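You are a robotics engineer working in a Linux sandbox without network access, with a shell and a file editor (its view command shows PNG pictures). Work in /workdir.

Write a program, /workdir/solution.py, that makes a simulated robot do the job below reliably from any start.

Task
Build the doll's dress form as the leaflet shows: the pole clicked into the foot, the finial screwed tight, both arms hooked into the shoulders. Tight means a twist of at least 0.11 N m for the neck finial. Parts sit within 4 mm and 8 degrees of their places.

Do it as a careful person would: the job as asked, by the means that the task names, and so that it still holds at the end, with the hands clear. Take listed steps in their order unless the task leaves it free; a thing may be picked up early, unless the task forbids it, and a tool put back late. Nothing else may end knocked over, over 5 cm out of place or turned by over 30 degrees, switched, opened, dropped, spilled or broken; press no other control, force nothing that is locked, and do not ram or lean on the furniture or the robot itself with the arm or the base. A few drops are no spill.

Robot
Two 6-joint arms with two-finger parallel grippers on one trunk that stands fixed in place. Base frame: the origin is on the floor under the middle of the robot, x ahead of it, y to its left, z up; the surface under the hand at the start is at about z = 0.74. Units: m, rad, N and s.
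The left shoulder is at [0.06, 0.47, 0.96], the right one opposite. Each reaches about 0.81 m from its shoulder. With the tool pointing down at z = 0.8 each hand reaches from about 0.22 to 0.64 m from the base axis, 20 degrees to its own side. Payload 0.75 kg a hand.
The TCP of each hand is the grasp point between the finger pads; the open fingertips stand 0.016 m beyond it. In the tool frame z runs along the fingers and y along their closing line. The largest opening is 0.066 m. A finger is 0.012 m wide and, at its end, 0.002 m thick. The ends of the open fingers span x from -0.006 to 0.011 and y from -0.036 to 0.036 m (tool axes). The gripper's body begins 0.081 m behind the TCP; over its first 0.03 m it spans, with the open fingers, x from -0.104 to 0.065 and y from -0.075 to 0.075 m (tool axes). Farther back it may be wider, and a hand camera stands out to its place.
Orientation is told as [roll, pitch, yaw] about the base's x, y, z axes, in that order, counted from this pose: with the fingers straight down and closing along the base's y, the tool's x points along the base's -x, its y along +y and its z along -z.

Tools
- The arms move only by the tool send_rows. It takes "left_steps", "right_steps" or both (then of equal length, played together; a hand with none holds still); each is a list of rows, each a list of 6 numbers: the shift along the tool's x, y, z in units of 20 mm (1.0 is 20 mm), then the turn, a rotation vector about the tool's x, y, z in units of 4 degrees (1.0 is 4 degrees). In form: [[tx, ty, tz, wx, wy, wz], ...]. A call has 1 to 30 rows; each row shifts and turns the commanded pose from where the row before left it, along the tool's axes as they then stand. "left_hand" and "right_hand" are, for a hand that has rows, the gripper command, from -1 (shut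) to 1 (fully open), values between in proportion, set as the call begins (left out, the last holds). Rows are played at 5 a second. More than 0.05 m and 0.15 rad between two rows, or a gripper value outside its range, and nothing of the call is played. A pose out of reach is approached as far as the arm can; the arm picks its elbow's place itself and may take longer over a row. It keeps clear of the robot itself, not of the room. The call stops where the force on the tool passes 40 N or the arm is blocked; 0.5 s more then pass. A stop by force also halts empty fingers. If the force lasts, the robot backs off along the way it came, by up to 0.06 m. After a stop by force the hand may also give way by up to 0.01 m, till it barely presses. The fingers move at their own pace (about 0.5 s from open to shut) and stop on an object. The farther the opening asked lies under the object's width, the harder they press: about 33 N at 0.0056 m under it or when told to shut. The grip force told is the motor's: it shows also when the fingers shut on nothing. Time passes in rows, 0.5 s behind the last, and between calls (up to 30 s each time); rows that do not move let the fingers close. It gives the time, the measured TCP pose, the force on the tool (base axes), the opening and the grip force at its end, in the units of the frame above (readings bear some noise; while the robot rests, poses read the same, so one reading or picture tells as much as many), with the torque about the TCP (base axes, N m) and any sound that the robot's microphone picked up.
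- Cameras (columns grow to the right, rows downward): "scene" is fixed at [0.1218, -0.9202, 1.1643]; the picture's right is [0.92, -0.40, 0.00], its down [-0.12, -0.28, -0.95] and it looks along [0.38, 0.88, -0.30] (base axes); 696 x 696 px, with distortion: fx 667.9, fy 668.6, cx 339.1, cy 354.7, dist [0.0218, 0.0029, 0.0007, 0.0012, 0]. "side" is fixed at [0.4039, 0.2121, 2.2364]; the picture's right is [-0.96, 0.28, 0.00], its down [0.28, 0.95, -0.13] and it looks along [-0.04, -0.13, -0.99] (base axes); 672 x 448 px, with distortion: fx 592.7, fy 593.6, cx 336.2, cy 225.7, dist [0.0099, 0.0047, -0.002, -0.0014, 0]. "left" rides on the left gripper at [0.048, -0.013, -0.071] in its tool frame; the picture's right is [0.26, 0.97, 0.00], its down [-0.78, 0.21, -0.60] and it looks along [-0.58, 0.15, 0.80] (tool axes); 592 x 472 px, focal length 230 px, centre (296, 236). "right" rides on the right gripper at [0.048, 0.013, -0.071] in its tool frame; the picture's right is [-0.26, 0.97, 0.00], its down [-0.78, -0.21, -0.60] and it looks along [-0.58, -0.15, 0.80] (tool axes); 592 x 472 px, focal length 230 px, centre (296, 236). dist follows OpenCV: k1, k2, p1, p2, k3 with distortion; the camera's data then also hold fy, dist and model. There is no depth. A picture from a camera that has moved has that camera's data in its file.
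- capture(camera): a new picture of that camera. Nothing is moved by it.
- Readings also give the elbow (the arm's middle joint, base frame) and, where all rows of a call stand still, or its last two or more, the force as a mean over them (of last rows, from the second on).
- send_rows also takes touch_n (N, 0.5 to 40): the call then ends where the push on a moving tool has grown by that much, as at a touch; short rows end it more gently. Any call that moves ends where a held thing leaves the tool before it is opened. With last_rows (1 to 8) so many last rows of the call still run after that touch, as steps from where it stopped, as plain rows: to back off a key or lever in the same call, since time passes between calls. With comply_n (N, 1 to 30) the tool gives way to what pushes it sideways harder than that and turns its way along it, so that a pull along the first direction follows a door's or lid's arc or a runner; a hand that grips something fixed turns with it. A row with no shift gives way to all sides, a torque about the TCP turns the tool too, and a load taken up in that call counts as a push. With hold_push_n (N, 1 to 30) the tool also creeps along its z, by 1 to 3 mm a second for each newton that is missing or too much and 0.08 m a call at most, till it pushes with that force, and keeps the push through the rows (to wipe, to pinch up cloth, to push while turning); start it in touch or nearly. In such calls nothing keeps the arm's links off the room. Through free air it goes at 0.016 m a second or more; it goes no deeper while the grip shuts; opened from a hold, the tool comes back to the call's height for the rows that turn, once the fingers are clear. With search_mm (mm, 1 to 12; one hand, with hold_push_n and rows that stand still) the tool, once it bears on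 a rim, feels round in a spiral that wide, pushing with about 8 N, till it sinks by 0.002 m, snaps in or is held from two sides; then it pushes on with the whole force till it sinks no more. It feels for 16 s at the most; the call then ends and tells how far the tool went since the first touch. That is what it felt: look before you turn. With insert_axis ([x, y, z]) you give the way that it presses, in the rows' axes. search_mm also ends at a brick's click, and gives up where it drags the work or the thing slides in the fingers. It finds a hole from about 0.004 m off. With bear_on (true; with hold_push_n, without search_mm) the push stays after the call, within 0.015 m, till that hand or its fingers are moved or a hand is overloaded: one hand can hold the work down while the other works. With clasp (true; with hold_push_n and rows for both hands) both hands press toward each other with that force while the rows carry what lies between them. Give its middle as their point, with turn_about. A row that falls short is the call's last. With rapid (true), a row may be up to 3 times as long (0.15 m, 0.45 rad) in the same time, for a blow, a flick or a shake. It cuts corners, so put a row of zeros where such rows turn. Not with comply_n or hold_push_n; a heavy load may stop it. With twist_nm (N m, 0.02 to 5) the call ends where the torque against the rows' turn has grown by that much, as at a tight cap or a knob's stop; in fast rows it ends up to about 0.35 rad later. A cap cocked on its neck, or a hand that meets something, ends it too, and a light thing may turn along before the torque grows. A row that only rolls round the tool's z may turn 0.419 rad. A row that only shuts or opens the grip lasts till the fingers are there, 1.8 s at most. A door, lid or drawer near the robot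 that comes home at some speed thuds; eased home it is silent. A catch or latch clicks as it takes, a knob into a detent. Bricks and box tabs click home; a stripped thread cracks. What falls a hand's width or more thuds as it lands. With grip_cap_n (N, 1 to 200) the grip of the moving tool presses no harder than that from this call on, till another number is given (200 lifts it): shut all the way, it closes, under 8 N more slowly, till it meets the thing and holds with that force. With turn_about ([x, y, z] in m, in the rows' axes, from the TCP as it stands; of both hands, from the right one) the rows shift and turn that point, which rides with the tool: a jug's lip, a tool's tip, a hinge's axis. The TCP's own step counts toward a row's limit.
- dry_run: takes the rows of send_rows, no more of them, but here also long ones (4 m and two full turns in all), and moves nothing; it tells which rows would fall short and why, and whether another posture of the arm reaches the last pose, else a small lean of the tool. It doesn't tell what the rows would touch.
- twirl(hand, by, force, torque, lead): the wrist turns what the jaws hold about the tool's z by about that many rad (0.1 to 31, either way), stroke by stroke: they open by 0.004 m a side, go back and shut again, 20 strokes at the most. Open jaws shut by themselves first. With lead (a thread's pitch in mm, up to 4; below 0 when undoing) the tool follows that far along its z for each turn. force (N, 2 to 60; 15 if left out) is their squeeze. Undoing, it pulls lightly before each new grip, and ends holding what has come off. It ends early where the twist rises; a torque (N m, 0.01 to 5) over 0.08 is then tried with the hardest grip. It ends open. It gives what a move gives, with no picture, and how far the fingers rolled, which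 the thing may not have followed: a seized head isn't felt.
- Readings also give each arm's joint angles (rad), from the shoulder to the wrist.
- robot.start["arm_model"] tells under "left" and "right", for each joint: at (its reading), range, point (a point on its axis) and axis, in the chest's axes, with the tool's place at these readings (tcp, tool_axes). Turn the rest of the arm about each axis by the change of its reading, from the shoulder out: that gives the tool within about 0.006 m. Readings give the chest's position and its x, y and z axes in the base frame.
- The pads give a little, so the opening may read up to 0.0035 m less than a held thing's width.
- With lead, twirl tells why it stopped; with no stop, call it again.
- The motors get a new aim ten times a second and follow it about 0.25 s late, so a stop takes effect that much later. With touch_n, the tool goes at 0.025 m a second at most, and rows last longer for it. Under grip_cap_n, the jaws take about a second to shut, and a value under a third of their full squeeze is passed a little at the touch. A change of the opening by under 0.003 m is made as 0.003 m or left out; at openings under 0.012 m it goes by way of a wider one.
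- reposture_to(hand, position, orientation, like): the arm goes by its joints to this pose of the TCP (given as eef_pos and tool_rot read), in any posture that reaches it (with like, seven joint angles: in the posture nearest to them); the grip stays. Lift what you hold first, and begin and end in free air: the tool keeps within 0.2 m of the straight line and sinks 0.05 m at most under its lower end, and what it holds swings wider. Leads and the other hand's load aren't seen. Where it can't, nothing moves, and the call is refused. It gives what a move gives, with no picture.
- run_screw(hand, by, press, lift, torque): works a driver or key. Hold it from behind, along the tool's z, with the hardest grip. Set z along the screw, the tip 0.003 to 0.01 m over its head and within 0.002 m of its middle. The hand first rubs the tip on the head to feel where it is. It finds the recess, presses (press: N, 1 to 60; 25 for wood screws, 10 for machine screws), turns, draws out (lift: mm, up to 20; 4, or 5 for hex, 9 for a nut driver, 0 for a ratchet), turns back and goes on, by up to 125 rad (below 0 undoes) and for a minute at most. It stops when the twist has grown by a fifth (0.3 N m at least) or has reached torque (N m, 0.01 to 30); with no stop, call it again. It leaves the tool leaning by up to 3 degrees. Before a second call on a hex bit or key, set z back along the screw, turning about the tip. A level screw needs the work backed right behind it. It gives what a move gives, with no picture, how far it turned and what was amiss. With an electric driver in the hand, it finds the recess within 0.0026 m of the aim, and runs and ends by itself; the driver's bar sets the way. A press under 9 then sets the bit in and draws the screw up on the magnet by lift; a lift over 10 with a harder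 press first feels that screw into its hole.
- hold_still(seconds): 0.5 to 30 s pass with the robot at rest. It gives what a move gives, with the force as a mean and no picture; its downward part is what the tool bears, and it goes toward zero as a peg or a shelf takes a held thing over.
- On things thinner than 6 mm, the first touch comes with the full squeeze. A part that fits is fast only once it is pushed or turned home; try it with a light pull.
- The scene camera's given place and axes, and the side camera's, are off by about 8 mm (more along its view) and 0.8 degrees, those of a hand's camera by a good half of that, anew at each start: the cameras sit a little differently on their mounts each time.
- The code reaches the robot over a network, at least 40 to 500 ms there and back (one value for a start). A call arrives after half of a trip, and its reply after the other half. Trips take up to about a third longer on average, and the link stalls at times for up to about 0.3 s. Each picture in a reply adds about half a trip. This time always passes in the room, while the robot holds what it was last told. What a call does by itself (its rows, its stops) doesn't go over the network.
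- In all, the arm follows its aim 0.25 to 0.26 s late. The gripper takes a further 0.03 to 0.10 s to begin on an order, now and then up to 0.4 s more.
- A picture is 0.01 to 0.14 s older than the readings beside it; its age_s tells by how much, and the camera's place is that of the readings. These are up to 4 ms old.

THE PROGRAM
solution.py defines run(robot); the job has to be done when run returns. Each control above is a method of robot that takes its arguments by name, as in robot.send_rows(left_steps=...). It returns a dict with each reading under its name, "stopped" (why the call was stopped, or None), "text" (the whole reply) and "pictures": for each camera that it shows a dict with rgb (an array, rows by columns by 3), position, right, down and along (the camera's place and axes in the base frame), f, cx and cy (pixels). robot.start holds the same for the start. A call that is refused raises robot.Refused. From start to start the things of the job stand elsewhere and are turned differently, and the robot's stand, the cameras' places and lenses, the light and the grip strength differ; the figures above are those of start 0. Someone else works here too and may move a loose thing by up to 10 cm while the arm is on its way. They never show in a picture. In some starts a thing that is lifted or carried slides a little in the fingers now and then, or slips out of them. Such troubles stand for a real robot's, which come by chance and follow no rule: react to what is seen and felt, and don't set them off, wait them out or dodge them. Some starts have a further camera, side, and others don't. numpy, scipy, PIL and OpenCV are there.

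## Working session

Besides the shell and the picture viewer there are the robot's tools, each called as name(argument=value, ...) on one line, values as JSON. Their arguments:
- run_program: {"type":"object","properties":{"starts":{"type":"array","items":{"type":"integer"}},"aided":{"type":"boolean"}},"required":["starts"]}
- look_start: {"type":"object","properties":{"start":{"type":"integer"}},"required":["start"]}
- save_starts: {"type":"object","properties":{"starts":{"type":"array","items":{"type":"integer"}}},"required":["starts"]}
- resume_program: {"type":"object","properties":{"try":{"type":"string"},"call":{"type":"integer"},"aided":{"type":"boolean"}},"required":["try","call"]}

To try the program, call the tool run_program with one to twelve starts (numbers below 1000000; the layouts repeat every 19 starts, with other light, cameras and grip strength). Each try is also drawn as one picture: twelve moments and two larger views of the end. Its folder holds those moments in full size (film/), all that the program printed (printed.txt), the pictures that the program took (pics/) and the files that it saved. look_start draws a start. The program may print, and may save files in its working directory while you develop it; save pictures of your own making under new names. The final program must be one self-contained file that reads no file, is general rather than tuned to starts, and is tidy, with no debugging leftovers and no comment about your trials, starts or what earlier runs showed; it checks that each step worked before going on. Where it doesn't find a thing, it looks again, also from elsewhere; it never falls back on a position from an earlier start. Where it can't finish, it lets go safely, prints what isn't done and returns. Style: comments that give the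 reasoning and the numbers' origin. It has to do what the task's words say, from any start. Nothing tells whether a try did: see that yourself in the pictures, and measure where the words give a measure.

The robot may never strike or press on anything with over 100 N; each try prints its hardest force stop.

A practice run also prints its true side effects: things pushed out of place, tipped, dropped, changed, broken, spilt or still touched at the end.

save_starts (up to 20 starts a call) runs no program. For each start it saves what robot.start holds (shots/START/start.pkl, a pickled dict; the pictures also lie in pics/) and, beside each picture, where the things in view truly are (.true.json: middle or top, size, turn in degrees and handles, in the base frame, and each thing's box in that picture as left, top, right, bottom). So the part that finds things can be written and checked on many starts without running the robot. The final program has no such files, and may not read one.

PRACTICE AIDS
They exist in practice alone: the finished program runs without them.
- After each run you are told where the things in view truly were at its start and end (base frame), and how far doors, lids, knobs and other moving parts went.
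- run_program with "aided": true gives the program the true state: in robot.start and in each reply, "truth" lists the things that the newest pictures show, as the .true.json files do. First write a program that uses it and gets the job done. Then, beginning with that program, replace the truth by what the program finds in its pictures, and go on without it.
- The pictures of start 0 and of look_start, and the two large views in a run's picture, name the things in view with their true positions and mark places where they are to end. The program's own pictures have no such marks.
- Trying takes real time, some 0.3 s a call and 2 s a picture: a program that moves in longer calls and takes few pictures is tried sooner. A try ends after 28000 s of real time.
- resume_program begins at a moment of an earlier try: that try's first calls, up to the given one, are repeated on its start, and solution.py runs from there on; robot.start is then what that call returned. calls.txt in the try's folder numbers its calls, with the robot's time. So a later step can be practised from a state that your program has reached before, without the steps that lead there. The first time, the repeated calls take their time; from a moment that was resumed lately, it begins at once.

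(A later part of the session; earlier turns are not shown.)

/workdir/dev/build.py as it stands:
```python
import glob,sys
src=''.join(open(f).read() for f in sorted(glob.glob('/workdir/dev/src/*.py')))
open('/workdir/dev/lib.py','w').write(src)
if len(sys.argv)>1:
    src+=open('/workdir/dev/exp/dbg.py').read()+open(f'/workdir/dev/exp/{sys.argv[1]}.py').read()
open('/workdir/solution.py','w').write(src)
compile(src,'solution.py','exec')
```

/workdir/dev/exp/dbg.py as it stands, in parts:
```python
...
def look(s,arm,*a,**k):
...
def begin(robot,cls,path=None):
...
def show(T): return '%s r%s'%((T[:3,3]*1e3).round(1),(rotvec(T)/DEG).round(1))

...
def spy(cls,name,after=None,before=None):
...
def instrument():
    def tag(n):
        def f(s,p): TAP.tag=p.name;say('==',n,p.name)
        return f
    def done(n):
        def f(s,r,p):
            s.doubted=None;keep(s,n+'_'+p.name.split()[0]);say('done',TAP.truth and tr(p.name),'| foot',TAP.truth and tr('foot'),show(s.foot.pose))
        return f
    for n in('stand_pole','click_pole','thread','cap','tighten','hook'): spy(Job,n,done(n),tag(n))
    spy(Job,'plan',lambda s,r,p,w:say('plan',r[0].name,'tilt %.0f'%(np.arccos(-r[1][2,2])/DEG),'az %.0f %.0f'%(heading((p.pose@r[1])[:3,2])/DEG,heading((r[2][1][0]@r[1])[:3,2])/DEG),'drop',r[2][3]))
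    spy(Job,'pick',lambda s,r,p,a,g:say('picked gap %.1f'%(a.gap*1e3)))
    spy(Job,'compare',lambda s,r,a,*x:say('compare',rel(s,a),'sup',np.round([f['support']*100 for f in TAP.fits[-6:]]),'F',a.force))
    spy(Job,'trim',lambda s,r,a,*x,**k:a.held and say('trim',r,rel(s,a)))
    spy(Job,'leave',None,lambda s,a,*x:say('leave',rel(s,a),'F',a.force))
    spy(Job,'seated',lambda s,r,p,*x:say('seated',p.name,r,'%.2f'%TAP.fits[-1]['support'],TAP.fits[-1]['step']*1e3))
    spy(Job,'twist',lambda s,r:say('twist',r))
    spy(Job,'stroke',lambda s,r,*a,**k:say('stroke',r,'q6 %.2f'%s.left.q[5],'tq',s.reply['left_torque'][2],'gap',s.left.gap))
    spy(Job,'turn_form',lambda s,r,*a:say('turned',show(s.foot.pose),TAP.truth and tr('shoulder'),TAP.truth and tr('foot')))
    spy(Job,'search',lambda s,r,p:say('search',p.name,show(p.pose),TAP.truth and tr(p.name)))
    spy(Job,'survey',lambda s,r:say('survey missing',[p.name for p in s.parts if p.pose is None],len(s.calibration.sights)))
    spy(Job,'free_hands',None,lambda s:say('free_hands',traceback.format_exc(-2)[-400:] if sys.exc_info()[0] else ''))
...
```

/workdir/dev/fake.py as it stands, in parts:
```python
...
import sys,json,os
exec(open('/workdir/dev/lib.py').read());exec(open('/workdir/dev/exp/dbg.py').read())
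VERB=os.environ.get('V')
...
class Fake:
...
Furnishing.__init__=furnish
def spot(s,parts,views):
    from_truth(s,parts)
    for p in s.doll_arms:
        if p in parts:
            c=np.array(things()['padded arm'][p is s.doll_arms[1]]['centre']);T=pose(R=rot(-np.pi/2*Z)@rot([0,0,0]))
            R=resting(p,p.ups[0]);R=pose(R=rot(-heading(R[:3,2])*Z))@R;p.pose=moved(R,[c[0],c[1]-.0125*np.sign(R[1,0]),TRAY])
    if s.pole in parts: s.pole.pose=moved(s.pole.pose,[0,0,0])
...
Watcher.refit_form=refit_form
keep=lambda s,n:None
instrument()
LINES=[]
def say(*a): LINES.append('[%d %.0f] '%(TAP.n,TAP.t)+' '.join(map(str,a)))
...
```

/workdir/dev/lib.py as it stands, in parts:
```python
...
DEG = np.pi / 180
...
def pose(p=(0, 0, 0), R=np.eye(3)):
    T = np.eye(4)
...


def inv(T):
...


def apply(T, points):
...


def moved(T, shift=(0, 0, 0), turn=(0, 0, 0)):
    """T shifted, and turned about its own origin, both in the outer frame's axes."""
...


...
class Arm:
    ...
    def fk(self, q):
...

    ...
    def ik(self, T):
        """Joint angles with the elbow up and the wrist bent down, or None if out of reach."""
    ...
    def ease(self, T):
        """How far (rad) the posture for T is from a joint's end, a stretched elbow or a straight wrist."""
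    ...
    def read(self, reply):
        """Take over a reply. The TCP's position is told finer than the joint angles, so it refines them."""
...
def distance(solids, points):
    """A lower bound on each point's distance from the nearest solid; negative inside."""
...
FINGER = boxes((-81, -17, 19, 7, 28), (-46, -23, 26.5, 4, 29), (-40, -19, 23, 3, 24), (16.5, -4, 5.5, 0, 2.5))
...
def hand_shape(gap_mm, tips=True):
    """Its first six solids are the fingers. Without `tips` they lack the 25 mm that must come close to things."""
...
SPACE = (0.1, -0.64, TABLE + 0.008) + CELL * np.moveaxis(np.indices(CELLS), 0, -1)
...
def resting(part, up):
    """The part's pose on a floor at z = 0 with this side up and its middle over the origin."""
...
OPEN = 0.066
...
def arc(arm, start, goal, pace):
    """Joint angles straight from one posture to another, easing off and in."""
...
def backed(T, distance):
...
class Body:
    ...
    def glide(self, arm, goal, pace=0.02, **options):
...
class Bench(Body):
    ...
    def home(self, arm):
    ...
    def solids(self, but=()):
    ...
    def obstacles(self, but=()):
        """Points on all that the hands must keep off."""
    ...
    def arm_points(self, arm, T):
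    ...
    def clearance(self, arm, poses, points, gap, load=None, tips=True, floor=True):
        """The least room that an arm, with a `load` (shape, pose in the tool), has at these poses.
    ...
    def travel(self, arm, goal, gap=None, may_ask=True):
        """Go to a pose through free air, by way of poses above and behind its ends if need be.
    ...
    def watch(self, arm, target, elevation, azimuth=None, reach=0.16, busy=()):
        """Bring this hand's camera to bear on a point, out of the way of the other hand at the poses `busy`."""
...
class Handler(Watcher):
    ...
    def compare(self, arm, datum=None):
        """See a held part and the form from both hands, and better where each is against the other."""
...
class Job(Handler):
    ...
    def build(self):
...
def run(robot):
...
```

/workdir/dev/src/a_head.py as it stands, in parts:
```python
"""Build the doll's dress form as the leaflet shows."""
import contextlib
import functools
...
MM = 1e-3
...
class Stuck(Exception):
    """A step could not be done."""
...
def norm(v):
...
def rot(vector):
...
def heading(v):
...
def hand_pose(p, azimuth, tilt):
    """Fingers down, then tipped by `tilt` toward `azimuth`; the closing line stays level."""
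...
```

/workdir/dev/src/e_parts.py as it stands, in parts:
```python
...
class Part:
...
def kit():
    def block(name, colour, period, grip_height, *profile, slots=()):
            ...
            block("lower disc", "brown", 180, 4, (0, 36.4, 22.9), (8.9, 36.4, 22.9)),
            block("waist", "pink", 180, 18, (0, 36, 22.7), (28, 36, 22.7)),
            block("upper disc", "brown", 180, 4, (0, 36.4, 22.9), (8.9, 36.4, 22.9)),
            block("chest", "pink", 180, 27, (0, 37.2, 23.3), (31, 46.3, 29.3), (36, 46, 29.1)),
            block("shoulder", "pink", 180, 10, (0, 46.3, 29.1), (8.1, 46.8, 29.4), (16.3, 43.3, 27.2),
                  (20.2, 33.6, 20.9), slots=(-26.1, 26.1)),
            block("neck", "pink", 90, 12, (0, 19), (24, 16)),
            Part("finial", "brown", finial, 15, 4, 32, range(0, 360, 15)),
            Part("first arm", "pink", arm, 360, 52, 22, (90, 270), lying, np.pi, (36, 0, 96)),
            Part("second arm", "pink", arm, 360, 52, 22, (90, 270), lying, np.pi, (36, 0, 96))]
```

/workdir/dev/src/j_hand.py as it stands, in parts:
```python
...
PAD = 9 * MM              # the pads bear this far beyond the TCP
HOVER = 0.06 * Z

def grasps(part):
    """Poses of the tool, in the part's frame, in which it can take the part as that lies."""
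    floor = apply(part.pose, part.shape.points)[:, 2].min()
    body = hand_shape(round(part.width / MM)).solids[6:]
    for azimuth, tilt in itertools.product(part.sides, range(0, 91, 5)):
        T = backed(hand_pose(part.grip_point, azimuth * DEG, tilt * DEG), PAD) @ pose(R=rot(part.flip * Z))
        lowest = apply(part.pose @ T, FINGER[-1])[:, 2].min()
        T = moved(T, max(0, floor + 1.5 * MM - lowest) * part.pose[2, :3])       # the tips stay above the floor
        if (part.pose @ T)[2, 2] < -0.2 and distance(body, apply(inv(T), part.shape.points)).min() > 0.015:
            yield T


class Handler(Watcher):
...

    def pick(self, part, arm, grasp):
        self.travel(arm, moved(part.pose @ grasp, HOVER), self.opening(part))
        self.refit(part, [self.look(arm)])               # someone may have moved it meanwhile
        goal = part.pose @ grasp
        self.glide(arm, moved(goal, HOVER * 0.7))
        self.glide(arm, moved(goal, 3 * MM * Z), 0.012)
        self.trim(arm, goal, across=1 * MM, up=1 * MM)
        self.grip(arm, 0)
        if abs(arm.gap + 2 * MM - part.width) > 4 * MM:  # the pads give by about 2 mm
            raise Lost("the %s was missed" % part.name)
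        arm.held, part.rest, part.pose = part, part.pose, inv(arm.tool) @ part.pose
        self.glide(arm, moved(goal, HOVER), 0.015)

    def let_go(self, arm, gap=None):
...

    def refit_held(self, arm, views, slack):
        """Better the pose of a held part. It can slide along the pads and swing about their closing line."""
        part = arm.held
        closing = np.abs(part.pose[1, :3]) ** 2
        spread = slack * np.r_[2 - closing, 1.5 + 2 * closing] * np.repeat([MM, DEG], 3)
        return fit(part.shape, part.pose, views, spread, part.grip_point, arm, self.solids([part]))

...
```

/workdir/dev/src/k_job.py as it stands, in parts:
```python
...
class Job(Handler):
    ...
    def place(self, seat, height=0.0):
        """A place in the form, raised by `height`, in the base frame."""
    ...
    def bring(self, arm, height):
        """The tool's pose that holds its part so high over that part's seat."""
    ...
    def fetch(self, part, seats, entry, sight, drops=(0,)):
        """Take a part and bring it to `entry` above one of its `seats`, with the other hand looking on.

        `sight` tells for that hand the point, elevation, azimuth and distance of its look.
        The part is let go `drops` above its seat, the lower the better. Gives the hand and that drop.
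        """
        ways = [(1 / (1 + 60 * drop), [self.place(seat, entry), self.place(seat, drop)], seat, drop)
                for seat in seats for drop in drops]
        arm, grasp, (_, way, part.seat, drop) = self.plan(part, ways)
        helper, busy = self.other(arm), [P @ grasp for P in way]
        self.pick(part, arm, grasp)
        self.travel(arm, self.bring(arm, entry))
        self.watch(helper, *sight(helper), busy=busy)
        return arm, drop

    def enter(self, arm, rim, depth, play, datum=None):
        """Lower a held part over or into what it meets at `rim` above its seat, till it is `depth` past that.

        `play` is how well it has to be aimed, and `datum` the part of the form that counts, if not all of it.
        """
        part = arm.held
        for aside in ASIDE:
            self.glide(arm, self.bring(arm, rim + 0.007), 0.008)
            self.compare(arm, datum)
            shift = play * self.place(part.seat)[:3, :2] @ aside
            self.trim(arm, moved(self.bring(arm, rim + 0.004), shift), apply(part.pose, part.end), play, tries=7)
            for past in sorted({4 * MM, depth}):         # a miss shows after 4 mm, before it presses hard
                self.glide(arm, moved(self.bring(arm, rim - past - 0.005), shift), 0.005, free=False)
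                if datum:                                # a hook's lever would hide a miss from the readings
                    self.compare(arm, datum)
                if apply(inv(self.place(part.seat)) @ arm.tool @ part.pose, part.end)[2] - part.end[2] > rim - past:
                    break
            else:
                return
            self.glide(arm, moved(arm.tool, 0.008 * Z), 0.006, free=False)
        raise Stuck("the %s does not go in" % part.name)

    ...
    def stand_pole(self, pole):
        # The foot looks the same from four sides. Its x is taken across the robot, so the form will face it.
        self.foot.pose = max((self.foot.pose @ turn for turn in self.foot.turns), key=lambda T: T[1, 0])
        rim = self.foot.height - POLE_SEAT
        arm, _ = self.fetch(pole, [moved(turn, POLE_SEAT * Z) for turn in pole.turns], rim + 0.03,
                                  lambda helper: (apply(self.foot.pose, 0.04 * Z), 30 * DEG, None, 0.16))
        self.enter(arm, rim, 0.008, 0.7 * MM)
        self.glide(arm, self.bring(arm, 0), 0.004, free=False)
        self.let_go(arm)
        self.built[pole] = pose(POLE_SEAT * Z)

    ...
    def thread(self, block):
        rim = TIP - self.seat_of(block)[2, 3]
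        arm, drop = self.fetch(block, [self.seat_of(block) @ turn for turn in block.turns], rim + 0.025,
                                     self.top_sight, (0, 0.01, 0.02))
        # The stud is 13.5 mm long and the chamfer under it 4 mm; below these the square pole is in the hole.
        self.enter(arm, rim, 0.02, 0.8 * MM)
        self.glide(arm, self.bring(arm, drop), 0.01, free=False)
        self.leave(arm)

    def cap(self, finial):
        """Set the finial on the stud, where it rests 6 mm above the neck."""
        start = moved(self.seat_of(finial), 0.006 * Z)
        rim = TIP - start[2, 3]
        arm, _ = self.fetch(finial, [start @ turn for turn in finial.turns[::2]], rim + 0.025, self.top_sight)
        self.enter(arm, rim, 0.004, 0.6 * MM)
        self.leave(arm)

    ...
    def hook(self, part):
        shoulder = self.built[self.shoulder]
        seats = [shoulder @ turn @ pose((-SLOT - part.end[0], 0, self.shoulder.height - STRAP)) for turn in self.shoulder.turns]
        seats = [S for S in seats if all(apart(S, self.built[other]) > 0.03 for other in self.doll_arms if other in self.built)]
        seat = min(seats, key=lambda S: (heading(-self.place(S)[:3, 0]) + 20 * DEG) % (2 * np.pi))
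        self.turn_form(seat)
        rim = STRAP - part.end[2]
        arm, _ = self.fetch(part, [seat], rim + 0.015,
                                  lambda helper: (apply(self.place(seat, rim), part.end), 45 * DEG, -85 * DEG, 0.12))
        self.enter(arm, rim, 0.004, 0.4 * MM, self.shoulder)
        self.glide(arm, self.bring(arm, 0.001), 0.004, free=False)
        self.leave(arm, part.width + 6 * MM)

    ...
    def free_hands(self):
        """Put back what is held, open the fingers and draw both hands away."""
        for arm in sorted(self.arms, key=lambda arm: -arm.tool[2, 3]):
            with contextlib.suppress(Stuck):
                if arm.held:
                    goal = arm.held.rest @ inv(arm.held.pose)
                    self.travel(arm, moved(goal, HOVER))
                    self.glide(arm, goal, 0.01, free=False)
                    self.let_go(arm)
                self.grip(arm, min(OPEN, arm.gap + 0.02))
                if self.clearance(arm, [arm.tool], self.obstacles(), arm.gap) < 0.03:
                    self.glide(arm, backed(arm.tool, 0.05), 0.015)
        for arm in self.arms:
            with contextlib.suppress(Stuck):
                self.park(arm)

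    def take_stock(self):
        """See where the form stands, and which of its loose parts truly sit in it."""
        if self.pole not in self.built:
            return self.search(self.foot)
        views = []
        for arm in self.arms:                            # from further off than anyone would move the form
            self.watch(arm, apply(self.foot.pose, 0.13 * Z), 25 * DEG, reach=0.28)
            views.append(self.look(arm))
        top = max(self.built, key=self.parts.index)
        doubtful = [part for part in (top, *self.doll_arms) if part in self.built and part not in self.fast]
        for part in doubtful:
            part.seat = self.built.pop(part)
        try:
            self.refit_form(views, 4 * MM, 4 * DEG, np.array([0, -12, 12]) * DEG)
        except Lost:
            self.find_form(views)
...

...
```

```bash
cd /workdir/dev && cat > /tmp/d1.py <<'E'
import sys
sys.argv=['x']
exec(open('/workdir/dev/fake.py').read())
R=Fake(0);b,_=begin(R,Job);R.b=b
for a in b.arms: a.droop*=0
_t=Bench.travel
def t(s,arm,goal,gap=None,may_ask=True):
    try: return _t(s,arm,goal,gap,may_ask)
    except Stuck:
        other=s.other(arm);load=arm.held and (arm.held.shape, arm.held.pose)
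        points = np.r_[s.obstacles([arm.held]), s.arm_points(other, other.tool)]
        print('start',show(arm.tool),arm.q,'goal',show(goal),arm.ik(goal),s.clearance(arm,[arm.tool],points,arm.gap,load),s.clearance(arm,[goal],points,arm.gap,load))
        for T in (moved(goal,.06*Z),backed(goal,.07),s.home(arm),moved(arm.tool,.06*Z)): print(arm.ease(T),s.clearance(arm,[T],points,arm.gap,load))
        print([round(s.clearance(arm,[arm.fk(q)],points,arm.gap,load)*1e3) for q in arc(arm,arm.tool,backed(goal,.07),.025)])
        print([round(s.clearance(arm,[arm.fk(q)],points,arm.gap,load)*1e3) for q in arc(arm,backed(goal,.07),goal,.025)])
        print(show(arm.held.pose))
        sys.exit()
Bench.travel=t
b.build()
E
python3 /tmp/d1.py
```

```text
start [ 359.9 -269.3  826.7] r[173.1  -0.3   2.7] [ 0.7  0.3  2.  -0.1  0.9 -2.4] goal [402.9  61.2 940.4] r[-69.4 -69.2 -69.3] [0.8 0.8 1.5 2.1 1.  0.7] 0.023604987516935374 -0.0007167389294641946
0.43989524971776817 0.004899999999999842
0.41500211068391213 0.01752251167951472
0.8495070526374434 0.1
0.6342012039025127 0.03683355876331385
[23, 24, 24, 22, 19, 18, 17, 15, 15, 23, 21, 20, 19, 16, 14, 12, 15, 17, 26, 25, 25, 27, 28, 29, 26, 22, 20, 20, 19, 18, 16, 16, 14, 13, 13, 15, 17, 17, 19, 18]
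[15, 13, 8, -1]
[-51.4  -0.6   8.5] r[-69.2  69.4 -69.3]
```

```bash
cd /workdir/dev && python3 - <<'E'
p='src/k_job.py';s=open(p).read()
s=s.replace('''and bring it to `entry` above one''','''and bring it to the offset `entry` from one''')
s=s.replace("[self.place(seat, entry), self.place(seat, drop)]","[self.place(seat) @ pose(entry), self.place(seat, drop)]")
s=s.replace("self.travel(arm, self.bring(arm, entry))","self.travel(arm, way[0] @ inv(part.pose))")
s=s.replace('''for turn in pole.turns], rim + 0.03,
                                  lambda''','''for turn in pole.turns], (rim + 0.03) * Z,
                            lambda''')
s=s.replace('''for turn in block.turns], rim + 0.025,
                                     self.top_sight''','''for turn in block.turns], (rim + 0.025) * Z,
                               self.top_sight''')
s=s.replace("finial.turns[::2]], rim + 0.025,","finial.turns[::2]], (rim + 0.025) * Z,")
s=s.replace('''[seat], rim + 0.015,
                                  lambda helper: (apply(self.place(seat, rim), part.end), 45 * DEG, -85 * DEG, 0.12))
''','''[seat], (-0.02, 0, rim + 0.01),
                            lambda helper: (apply(self.place(seat, rim), part.end), 45 * DEG, -85 * DEG, 0.12))
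        self.compare(arm, self.shoulder)                 # one finger is to pass between the arm and the chest
''')
s=s.replace("doubtful = [part for part in (top, *self.doll_arms) if part in self.built and part not in self.fast]","doubtful = [part for part in self.built if part in (top, *self.doll_arms) and part not in self.fast]")
open(p,'w').write(s)
p='src/e_parts.py';s=open(p).read()
s=s.replace('arm, 360, 52, 22,','arm, 360, 44, 21.4,')
open(p,'w').write(s)
E
python3 build.py full; V='plan,FAKE,free_hands' timeout 570 python3 fake.py 0 1 2 13 10 2>&1 | cut -c1-150 | awk '/plan/{printf "%s %s/%s/%s/%s; ", $4,$6,$8,$9,$11; next}{print}'
```

```text
start 0 calls 395 sim 817 cpu 7 left [] foot [340.  70.]
right 80/180/90/0; right 60/80/90/0; left 55/-90/-90/0; left 45/-90/-90/0.02; left 45/-90/-90/0; left 30/-115/-90/0; left 10/-90/-90/0; left 5/-90/-90/0; right 35/90/90/0; right 45/75/105/0; right 80/-141/90/0; right 80/-141/90/0; [387 796] free_hands 
Trouble: no hand can bring the upper disc to its place.
Trouble: no hand can bring the upper disc to its place.
Trouble: no hand can bring the upper disc to its place.
Trouble: no hand can bring the upper disc to its place.
Trouble: no hand can bring the upper disc to its place.
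Trouble: no hand can bring the upper disc to its place.
Trouble: no hand can bring the upper disc to its place.
Trouble: no hand can bring the upper disc to its place.
Trouble: no hand can bring the upper disc to its place.
Trouble: no hand can bring the upper disc to its place.
start 1 calls 274 sim 569 cpu 8 left ['upper disc', 'chest', 'shoulder', 'neck', 'finial', 'finial', 'first arm', 'second arm'] foot [340.  44.]
right 70/180/-0/0; right 55/75/90/0; left 55/-90/-90/0; left 45/-142/-90/0.02; left 50/-90/-90/0; [140 282] free_hands Traceback (most recent call last):
  File "<string>", line 89, in g
1197, plan///; Stuck: no hand can bring the upper disc to its place

[155 316] free_hands Traceback (most recent call last):
  File "<string>", line 89, in g
1197, plan///; Stuck: no hand can bring the upper disc to its place

[169 346] free_hands Traceback (most recent call last):
  File "<string>", line 89, in g
1197, plan///; Stuck: no hand can bring the upper disc to its place

[183 375] free_hands Traceback (most recent call last):
  File "<string>", line 89, in g
1197, plan///; Stuck: no hand can bring the upper disc to its place

[197 405] free_hands Traceback (most recent call last):
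  File "<string>", line 89, in g
1197, plan///; Stuck: no hand can bring the upper disc to its place

[211 435] free_hands Traceback (most recent call last):
  File "<string>", line 89, in g
1197, plan///; Stuck: no hand can bring the upper disc to its place

[225 465] free_hands Traceback (most recent call last):
  File "<string>", line 89, in g
1197, plan///; Stuck: no hand can bring the upper disc to its place

[239 494] free_hands Traceback (most recent call last):
  File "<string>", line 89, in g
1197, plan///; Stuck: no hand can bring the upper disc to its place

[253 524] free_hands Traceback (most recent call last):
  File "<string>", line 89, in g
1197, plan///; Stuck: no hand can bring the upper disc to its place

[267 554] free_hands Traceback (most recent call last):
  File "<string>", line 89, in g
1197, plan///; Stuck: no hand can bring the upper disc to its place

Trouble: no hand can bring the lower disc to its place.
Trouble: no hand can bring the lower disc to its place.
Trouble: no hand can bring the lower disc to its place.
Trouble: no hand can bring the lower disc to its place.
Trouble: no hand can bring the lower disc to its place.
Trouble: no hand can bring the lower disc to its place.
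Trouble: no hand can bring the lower disc to its place.
Trouble: no hand can bring the lower disc to its place.
Trouble: no hand can bring the lower disc to its place.
Trouble: no hand can bring the lower disc to its place.
start 2 calls 237 sim 495 cpu 5 left ['lower disc', 'waist', 'upper disc', 'chest', 'shoulder', 'neck', 'finial', 'finial', 'first arm', 'second arm']
right 75/180/-0/0; right 60/42/120/0; left 55/-90/-90/0; [103 217] free_hands Traceback (most recent call last):
  File "<string>", line 89, in g
1197, plan///; Stuck: no hand can bring the lower disc to its place

[118 252] free_hands Traceback (most recent call last):
  File "<string>", line 89, in g
1197, plan///; Stuck: no hand can bring the lower disc to its place

[132 281] free_hands Traceback (most recent call last):
  File "<string>", line 89, in g
1197, plan///; Stuck: no hand can bring the lower disc to its place

[146 310] free_hands Traceback (most recent call last):
  File "<string>", line 89, in g
1197, plan///; Stuck: no hand can bring the lower disc to its place

[160 338] free_hands Traceback (most recent call last):
  File "<string>", line 89, in g
1197, plan///; Stuck: no hand can bring the lower disc to its place

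[174 367] free_hands Traceback (most recent call last):
  File "<string>", line 89, in g
1197, plan///; Stuck: no hand can bring the lower disc to its place

[188 395] free_hands Traceback (most recent call last):
  File "<string>", line 89, in g
1197, plan///; Stuck: no hand can bring the lower disc to its place

[202 424] free_hands Traceback (most recent call last):
  File "<string>", line 89, in g
1197, plan///; Stuck: no hand can bring the lower disc to its place

[216 452] free_hands Traceback (most recent call last):
  File "<string>", line 89, in g
1197, plan///; Stuck: no hand can bring the lower disc to its place

[230 481] free_hands Traceback (most recent call last):
  File "<string>", line 89, in g
1197, plan///; Stuck: no hand can bring the lower disc to its place

start 13 calls 404 sim 832 cpu 5 left [] foot [385.  69.]
right 85/180/90/0; right 60/45/90/0; left 55/-90/-90/0; left 50/-98/-90/0.01; left 50/-90/-90/0; left 35/-91/-90/0; left 25/-90/-90/0; left 5/-93/-90/0; right 40/58/60/0; right 40/60/90/0; right 80/-141/90/0; right 80/-141/90/0; [396 810] free_hands 
Trouble: no hand can bring the hip to its place.
Trouble: no hand can bring the hip to its place.
Trouble: no hand can bring the hip to its place.
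Trouble: no hand can bring the hip to its place.
Trouble: no hand can bring the hip to its place.
Trouble: no hand can bring the hip to its place.
Trouble: no hand can bring the hip to its place.
Trouble: no hand can bring the hip to its place.
Trouble: no hand can bring the hip to its place.
Trouble: no hand can bring the hip to its place.
start 10 calls 209 sim 427 cpu 8 left ['hip', 'lower disc', 'waist', 'upper disc', 'chest', 'shoulder', 'neck', 'finial', 'finial', 'first arm', 'seco
right 80/180/90/0; right 60/107/90/0; [75 157] free_hands Traceback (most recent call last):
  File "<string>", line 89, in g
1197, plan///; Stuck: no hand can bring the hip to its place

[90 191] free_hands Traceback (most recent call last):
  File "<string>", line 89, in g
1197, plan///; Stuck: no hand can bring the hip to its place

[104 219] free_hands Traceback (most recent call last):
  File "<string>", line 89, in g
1197, plan///; Stuck: no hand can bring the hip to its place

[118 247] free_hands Traceback (most recent call last):
  File "<string>", line 89, in g
1197, plan///; Stuck: no hand can bring the hip to its place

[132 275] free_hands Traceback (most recent call last):
  File "<string>", line 89, in g
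1197, plan///; Stuck: no hand can bring the hip to its place

[146 303] free_hands Traceback (most recent call last):
  File "<string>", line 89, in g
1197, plan///; Stuck: no hand can bring the hip to its place

[160 330] free_hands Traceback (most recent call last):
  File "<string>", line 89, in g
1197, plan///; Stuck: no hand can bring the hip to its place

[174 358] free_hands Traceback (most recent call last):
  File "<string>", line 89, in g
1197, plan///; Stuck: no hand can bring the hip to its place

[188 386] free_hands Traceback (most recent call last):
  File "<string>", line 89, in g
1197, plan///; Stuck: no hand can bring the hip to its place

[202 414] free_hands Traceback (most recent call last):
  File "<string>", line 89, in g
1197, plan///; Stuck: no hand can bring the hip to its place
```

```bash
cd /workdir/dev && python3 - <<'E'
p='src/j_hand.py';s=open(p).read()
a=s.index('def grasps(part)');b=s.index('    def pick(self')
s=s[:a]+'''# A way for a part: its poses as it comes in and as it is let go, how good that is (0 to 1), and its seat in the form.
Way = collections.namedtuple("Way", "entry end merit seat", defaults=(1, None))
# Its worth is the least ease of the arm on that way, less for want of room, for a wide swing and by the way's merit.
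Plan = collections.namedtuple("Plan", "worth arm grasp way", defaults=(0, None, None, None))
POOR, GOOD = 0.12, 0.3


def grasps(part, place):
    """Poses of the tool, in the part's frame, in which it can take the part lying at that place."""
    floor = apply(place, part.shape.points)[:, 2].min()
    body = hand_shape(round(part.width / MM)).solids[6:]
    for azimuth, tilt in itertools.product(part.sides, range(0, 91, 5)):
        T = backed(hand_pose(part.grip_point, azimuth * DEG, tilt * DEG), PAD) @ pose(R=rot(part.flip * Z))
        lowest = apply(place @ T, FINGER[-1])[:, 2].min()
        T = moved(T, max(0, floor + 1.5 * MM - lowest) * place[2, :3])           # the tips stay above the floor
        if (place @ T)[2, 2] < -0.2 and distance(body, apply(inv(T), part.shape.points)).min() > 0.015:
            yield T


class Handler(Watcher):
    def opening(self, part):
        return min(OPEN, part.width + 0.02)

    def plan(self, part, place, ways):
        """The best hand, grasp and way for a part that lies at this place."""
        options, best = [], Plan()
        for arm, grasp in itertools.product(self.arms, list(grasps(part, place))):
            T = place @ grasp
            ease = min(arm.ease(T), arm.ease(moved(T, HOVER)), 0.5)
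            for way in ways if ease > 0 else ():
                least = min(ease, arm.ease(way.entry @ grasp), arm.ease(way.end @ grasp))
                if least > 0:
                    swing = np.abs(arm.ik(T) - arm.ik(way.entry @ grasp)).max()
                    options.append(Plan(way.merit * least / (1 + swing ** 2 / 10), arm, grasp, way))
        points, gap = self.obstacles([part]), self.opening(part)
        for worth, arm, grasp, way in sorted(options, key=lambda plan: -plan.worth):
            if worth <= best.worth:
                break
            taking = [moved(place @ grasp, k * HOVER) for k in (0, 0.5)]
            giving = [moved(way.entry @ grasp, k * (way.end - way.entry)[:3, 3]) for k in (0, 0.3, 0.6, 1)]
            tips = distance(hand_shape(round(gap / MM)).solids[:6], apply(inv(taking[0]), points)).min()
            worth *= min(1, tips / 0.005, self.clearance(arm, taking, points, gap, tips=False) / 0.014,
                         self.clearance(arm, giving, points, part.width + 6 * MM, tips=False) / 0.014)
            if worth > best.worth:
                best = Plan(worth, arm, grasp, way)
        return best

    def free_places(self, part):
        """Poses, in no order, in which the part could be laid on the bench with room around it."""
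        random, cells = np.random.default_rng(0), np.argwhere(self.furnishing.area)
        points = self.obstacles([part])
        for x, y in random.permutation(cells)[:1500]:
            T = pose(SPACE[x, y, 0] * (1, 1, 0) + self.furnishing.floor[x, y] * Z, rot(random.uniform(0, 2 * np.pi) * Z))
            T = T @ resting(part, part.ups[0])
            if (any(0.3 < norm(T[:3, 3] - arm.shoulder) < 0.6 for arm in self.arms)
                    and all(map(self.furnishing.bears, apply(T, part.shape.points[::5])))
                    and distance(part.shape.solids, apply(inv(T), points)).min() > 0.015):
                yield T

    def prepare(self, part, ways):
        """Plan a part's way. Where it lies ill for that, it is first laid down elsewhere."""
        direct = self.plan(part, part.pose, ways)
        if direct.worth > POOR:
            return direct
        worth, first = 1.5 * direct.worth, None
        for T in itertools.islice(self.free_places(part), 150):
            onward = self.plan(part, T, ways)
            if onward.worth > worth:
                there = self.plan(part, part.pose, [Way(moved(T, HOVER), T)])
                if there.worth > worth:
                    worth, first = min(onward.worth, there.worth), there
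            if worth > GOOD:
                break
        if first:
            self.pick(part, first.arm, first.grasp)
            self.put(first.arm, first.way.end)
            direct = self.plan(part, part.pose, ways)
        if not direct.worth:
            raise Stuck("no hand can bring the %s to its place" % part.name)
        return direct

'''+s[b:]
s=s.replace('''    def refit_held(self''','''    def put(self, arm, place):
        """Lay a held part on the bench."""
        part = arm.held
        self.travel(arm, moved(place, HOVER) @ inv(part.pose))
        part.pose, _ = self.refit_held(arm, [self.look(arm)], 1)
        self.glide(arm, moved(place, 4 * MM * Z) @ inv(part.pose), 0.012)
        self.glide(arm, place @ inv(part.pose), 0.004, free=False)
        self.let_go(arm)
        part.pose = pose(np.r_[part.pose[:2, 3], place[2, 3]], place[:3, :3])
        self.glide(arm, moved(arm.tool, HOVER), 0.015)

    def refit_held(self''')
open(p,'w').write(s)
p='src/a_head.py';s=open(p).read()
s=s.replace('import contextlib','import collections\nimport contextlib')
open(p,'w').write(s)
p='src/k_job.py';s=open(p).read()
a=s.index('        The part is let go');b=s.index('    def enter(self')
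s=s[:a]+'''        The part is let go `drops` above its seat, the lower the better.
        """
        plan = self.prepare(part, [Way(self.place(seat) @ pose(entry), self.place(seat, drop), 1 / (1 + 60 * drop), seat)
                                   for seat in seats for drop in drops])
        arm, helper, part.seat = plan.arm, self.other(plan.arm), plan.way.seat
        self.pick(part, arm, plan.grasp)
        self.travel(arm, plan.way.entry @ inv(part.pose))
        self.watch(helper, *sight(helper), busy=[plan.way.entry @ plan.grasp, plan.way.end @ plan.grasp])
        return arm, (plan.way.end - self.place(part.seat))[2, 3]

'''+s[b:]
s=s.replace('''                    goal = arm.held.rest @ inv(arm.held.pose)
                    self.travel(arm, moved(goal, HOVER))
                    self.glide(arm, goal, 0.01, free=False)
                    self.let_go(arm)
''','''                    self.put(arm, arm.held.rest)
''')
open(p,'w').write(s)
p='exp/dbg.py';s=open(p).read()
a=s.index("    spy(Job,'plan'");b=s.index("    spy(Job,'pick'")
s=s[:a]+'''    spy(Job,'prepare',lambda s,r,p,w:say('plan',r.arm.name,'w %.2f'%r.worth,'tilt %.0f'%(np.arccos(-r.grasp[2,2])/DEG),'az %.0f %.0f'%(heading((p.pose@r.grasp)[:3,2])/DEG,heading((r.way.entry@r.grasp)[:3,2])/DEG),'drop %.0f'%((r.way.end-s.place(r.way.seat))[2,3]*1e3)))
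    spy(Job,'put',None,lambda s,a,T:say('put',a.held.name,show(T)))
'''+s[b:]
open(p,'w').write(s)
p='fake.py';s=open(p).read()
s+='''    else: print(' '.join('%s%s/%s/%s>%s%s'%(w[3][0],w[5][1:],w[7],w[9],w[10],'' if w[12]=='0' else 'd'+w[12]) if w[2]=='plan' else 'PUT' if w[2]=='put' else 'FAKE' for w in map(str.split,LINES) if w[2] in('plan','put','FAKE')))
'''
s=s.replace("def spot(s,parts,views):\n","def spot(s,parts,views):\n    if s.foot.pose is not None:\n        for p in parts: p.pose=KEPT[p]\n        return\n")
s=s.replace("keep=lambda s,n:None","keep=lambda s,n:None\nKEPT={}\nspy(Job,'free_hands',lambda s,r:KEPT.update({p:p.pose for p in s.parts}))")
open(p,'w').write(s)
E
python3 build.py full; timeout 570 python3 fake.py $(seq 0 18) 2>&1 | cut -c1-250 | uniq -c
```

```text
(no output)
```

```bash
cd /workdir/dev && (timeout 100 python3 -u fake.py 0 1 2>&1 | cut -c1-250 | head -30); echo
```

```text
start 0 calls 489 sim 979 cpu 49 left [] foot [340.  70.]
r.18/80/180>90 r.37/60/80>90 PUT l.31/55/-41>-90 PUT l.17/50/-38>-90 l.26/45/-90>-90 l.29/30/-115>-90 l.48/10/-90>-90 l.47/5/-90>-90 r.41/35/90>90 r.40/45/75>105 r.21/80/-141>90 r.22/80/-141>90
```

```bash
cd /workdir/dev && cat > /tmp/d2.py <<'E'
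import sys,cProfile,pstats
sys.argv=['x']
exec(open('/workdir/dev/fake.py').read())
R=Fake(0);b,_=begin(R,Job);R.b=b
for a in b.arms: a.droop*=0
print(b.left.limits, b.left.crank)
cProfile.run('b.build()','/tmp/prof')
pstats.Stats('/tmp/prof').sort_stats('cumtime').print_stats(22)
E
python3 /tmp/d2.py | cut -c1-130 | grep -v '^$'
```

```text
[[-3.1  3.1]
 [-1.8  1.2]
 [ 0.   3.1]
 [-3.1  3.1]
 [-1.8  2.2]
 [-3.1  3.1]] 0.1959203281881276
Thu Dec 24 13:01:14 2026    /tmp/prof
         14612458 function calls (14611538 primitive calls) in 66.927 seconds
   Ordered by: cumulative time
   List reduced from 555 to 22 due to restriction <22>
   ncalls  tottime  percall  cumtime  percall filename:lineno(function)
      9/1    0.000    0.000   66.927   66.927 {built-in method builtins.exec}
        1    0.000    0.000   66.927   66.927 <string>:1(<module>)
        1    0.000    0.000   66.927   66.927 <string>:1584(build)
   137/18    0.001    0.000   66.842    3.713 <string>:86(g)
       12    0.004    0.000   63.228    5.269 <string>:1313(fetch)
        8    0.000    0.000   61.633    7.704 <string>:1425(thread)
       12    0.007    0.001   57.898    4.825 <string>:1215(prepare)
      282    0.876    0.003   56.903    0.202 <string>:1179(plan)
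    22474    9.349    0.000   42.198    0.002 <string>:982(clearance)
   149548    9.988    0.000   13.416    0.000 <string>:397(distance)
   240900    4.970    0.000   12.824    0.000 <string>:152(ik)
  1011576   11.605    0.000   11.605    0.000 {method 'reduce' of 'numpy.ufunc' objects}
   868092    0.912    0.000    8.168    0.000 <string>:35(rot)
    71/67    0.014    0.000    7.970    0.119 <string>:1003(travel)
    75728    3.042    0.000    7.276    0.000 <string>:130(frames)
   871712    6.979    0.000    6.979    0.000 {Rodrigues}
     3468    0.020    0.000    5.945    0.002 <string>:1016(room)
   136837    0.436    0.000    5.648    0.000 <string>:167(ease)
   172917    3.753    0.000    3.781    0.000 <string>:53(apply)
      830    0.022    0.000    3.583    0.004 <string>:1019(ways_out)
   235066    0.174    0.000    3.473    0.000 {method 'max' of 'numpy.ndarray' objects}
```

```bash
cd /workdir/dev && python3 - <<'E'
p='src/j_hand.py';s=open(p).read()
s=s.replace("POOR, GOOD = 0.12, 0.3","POOR, GOOD = 0.06, 0.15")
s=s.replace("islice(self.free_places(part), 150)","islice(self.free_places(part), 80)")
open(p,'w').write(s)
E
python3 build.py full; (timeout 280 python3 -u fake.py $(seq 0 9) > /tmp/f1.txt 2>&1 & timeout 280 python3 -u fake.py $(seq 10 18) > /tmp/f2.txt 2>&1; wait); cat /tmp/f1.txt /tmp/f2.txt | cut -c1-250 | uniq -c
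```

```text
      1 start 0 calls 492 sim 991 cpu 22 left [] foot [340.  70.]
      1 r.18/80/180>90 r.37/60/80>90 PUT l.17/55/-51>-90 PUT l.17/50/-51>-90 l.26/45/-90>-90 l.29/30/-115>-90 l.48/10/-90>-90 l.47/5/-90>-90 r.41/35/90>90 r.40/45/75>105 r.21/80/-141>90 r.22/80/-141>90
     10 Trouble: no hand can bring the upper disc to its place.
      1 start 1 calls 274 sim 569 cpu 90 left ['upper disc', 'chest', 'shoulder', 'neck', 'finial', 'finial', 'first arm', 'second arm'] foot [340.  44.]
      1 r.29/70/180>-0 r.21/55/75>90 l.08/55/-90>-90 l.08/45/-142>-90d20 l.40/50/-90>-90
      1 start 2 calls 432 sim 896 cpu 6 left [] foot [340.  44.]
      1 r.22/75/180>-0 r.27/60/42>120 l.18/55/-90>-90 PUT l.15/50/-53>-90 l.27/50/-90>-90 l.38/35/-121>-90 l.35/25/-90>-90 l.41/10/-90>-90 r.30/25/11>30 r.40/35/-15>15 r.20/85/-116>90 r.23/80/-141>90
      1 start 3 calls 460 sim 942 cpu 16 left [] foot [340.  44.]
      1 r.29/70/180>-0 r.32/60/75>90 PUT l.29/55/-50>-90 PUT l.15/50/-50>-90 l.39/50/-89>-90 PUT l.15/5/-21>-90d20 l.48/15/-89>-90 l.46/10/-89>-90 r.44/35/73>105 r.45/45/75>105 r.20/80/-141>90 r.24/80/-141>90
      1 start 4 calls 398 sim 825 cpu 6 left [] foot [340.  44.]
      1 r.29/70/180>-0 r.10/55/65>75 l.08/55/-90>-90 l.09/50/-107>-90d10 l.40/50/-90>-90 l.42/35/-80>-90 l.47/20/-90>-90 l.46/10/-90>-90 r.43/30/90>90 r.45/45/75>105 r.20/80/-141>90 r.24/80/-141>90
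      1 Trouble: no free way for the right hand.
      1 start 5 calls 427 sim 876 cpu 7 left [] foot [340.  44.]
      1 r.29/70/180>-0 r.22/60/-13>0 l.08/55/-90>-90 PUT l.07/45/-145>-90d20 l.40/50/-90>-90 l.07/0/0>0d10 l.47/20/-90>-90 l.46/10/-90>-90 r.44/35/61>105 r.45/45/75>105 r.20/80/-141>90 r.24/80/-141>90
      5 Trouble: no hand can bring the lower disc to its place.
      1 start 10 calls 494 sim 999 cpu 33 left [] foot [340.  75.]
      1 r.17/80/180>90 r.30/60/107>90 PUT l.28/55/-32>-90 PUT l.05/45/-44>-90d20 l.19/45/-90>-90 l.15/0/0>0d20 l.47/10/-90>-90 l.46/5/-90>-90 r.36/30/-5>60 r.42/35/90>90 r.21/80/-141>90 r.22/80/-141>90
      1 start 11 calls 494 sim 999 cpu 26 left [] foot [340.  75.]
      1 r.12/80/180>90 r.24/60/47>105 PUT l.18/55/-51>-90 PUT l.11/50/-51>-90 l.37/50/-90>-90 l.17/0/0>0d20 l.47/10/-90>-90 l.46/5/-90>-90 r.35/35/-6>30 r.38/30/75>75 r.21/80/-141>90 r.22/80/-141>90
      1 start 12 calls 473 sim 954 cpu 7 left [] foot [340.  44.]
      1 r.29/70/180>-0 r.31/60/87>90 PUT l.19/55/-91>-90 l.08/45/-138>-90d20 l.26/50/-90>-90 l.41/35/-90>-90 l.47/20/-90>-90 l.46/10/-90>-90 r.41/25/-18>45 r.45/45/75>105 r.20/80/-141>90 r.24/80/-141>90
      1 start 13 calls 404 sim 832 cpu 7 left [] foot [385.  69.]
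      1 r.02/85/180>90 r.33/60/45>90 l.26/55/-90>-90 l.20/50/-98>-90d10 l.40/50/-90>-90 l.40/35/-91>-90 l.24/25/-90>-90 l.28/5/-93>-90 r.25/40/58>60 r.29/40/60>90 r.16/80/-141>90 r.16/80/-141>90
      1 Trouble: no free way for the right hand.
      1 start 14 calls 468 sim 958 cpu 8 left [] foot [340.  44.]
      1 r.29/70/180>-0 r.39/60/-50>30 PUT l.19/55/-91>-90 PUT l.10/50/-122>-90d10 l.25/45/-88>-90 l.37/35/-135>-90 l.48/15/-88>-90 l.46/10/-88>-90 r.36/30/-30>60 r.45/45/75>105 r.20/80/-141>90 r.24/80/-141>90
     10 Trouble: no hand can bring the upper disc to its place.
      1 start 15 calls 288 sim 598 cpu 77 left ['upper disc', 'chest', 'shoulder', 'neck', 'finial', 'finial', 'first arm', 'second arm'] foot [386.  44.]
      1 r.13/80/180>-0 r.29/60/60>90 l.29/55/-90>-90 PUT l.17/50/-29>-90 l.38/50/-90>-90
      1 start 16 calls 443 sim 902 cpu 8 left [] foot [340.  44.]
      1 r.29/70/180>-0 r.23/55/67>90 l.08/55/-90>-90 PUT l.15/50/-73>-90 l.40/50/-90>-90 l.10/35/-36>-90 l.47/20/-90>-90 l.46/10/-90>-90 r.43/30/90>90 r.45/45/75>105 r.20/80/-141>90 r.24/80/-141>90
      1 start 17 calls 486 sim 982 cpu 20 left [] foot [340.  44.]
      1 r.29/70/180>-0 r.38/60/-44>30 l.08/55/-90>-90 PUT l.15/50/-15>-90 l.26/50/-90>-90 l.41/35/-90>-90 l.47/20/-90>-90 l.46/10/-90>-90 r.43/35/-62>15 r.45/45/75>105 r.20/80/-141>90 r.24/80/-141>90
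      1 start 18 calls 510 sim 1028 cpu 21 left [] foot [340.  70.]
      1 r.18/80/180>90 r.13/55/47>120 PUT l.17/55/-51>-90 PUT l.17/50/-51>-90 l.40/50/-90>-90 l.27/35/-129>-90 l.48/10/-90>-90 l.47/5/-90>-90 r.40/30/-20>60 r.40/45/75>105 r.21/80/-141>90 r.22/80/-141>90
```

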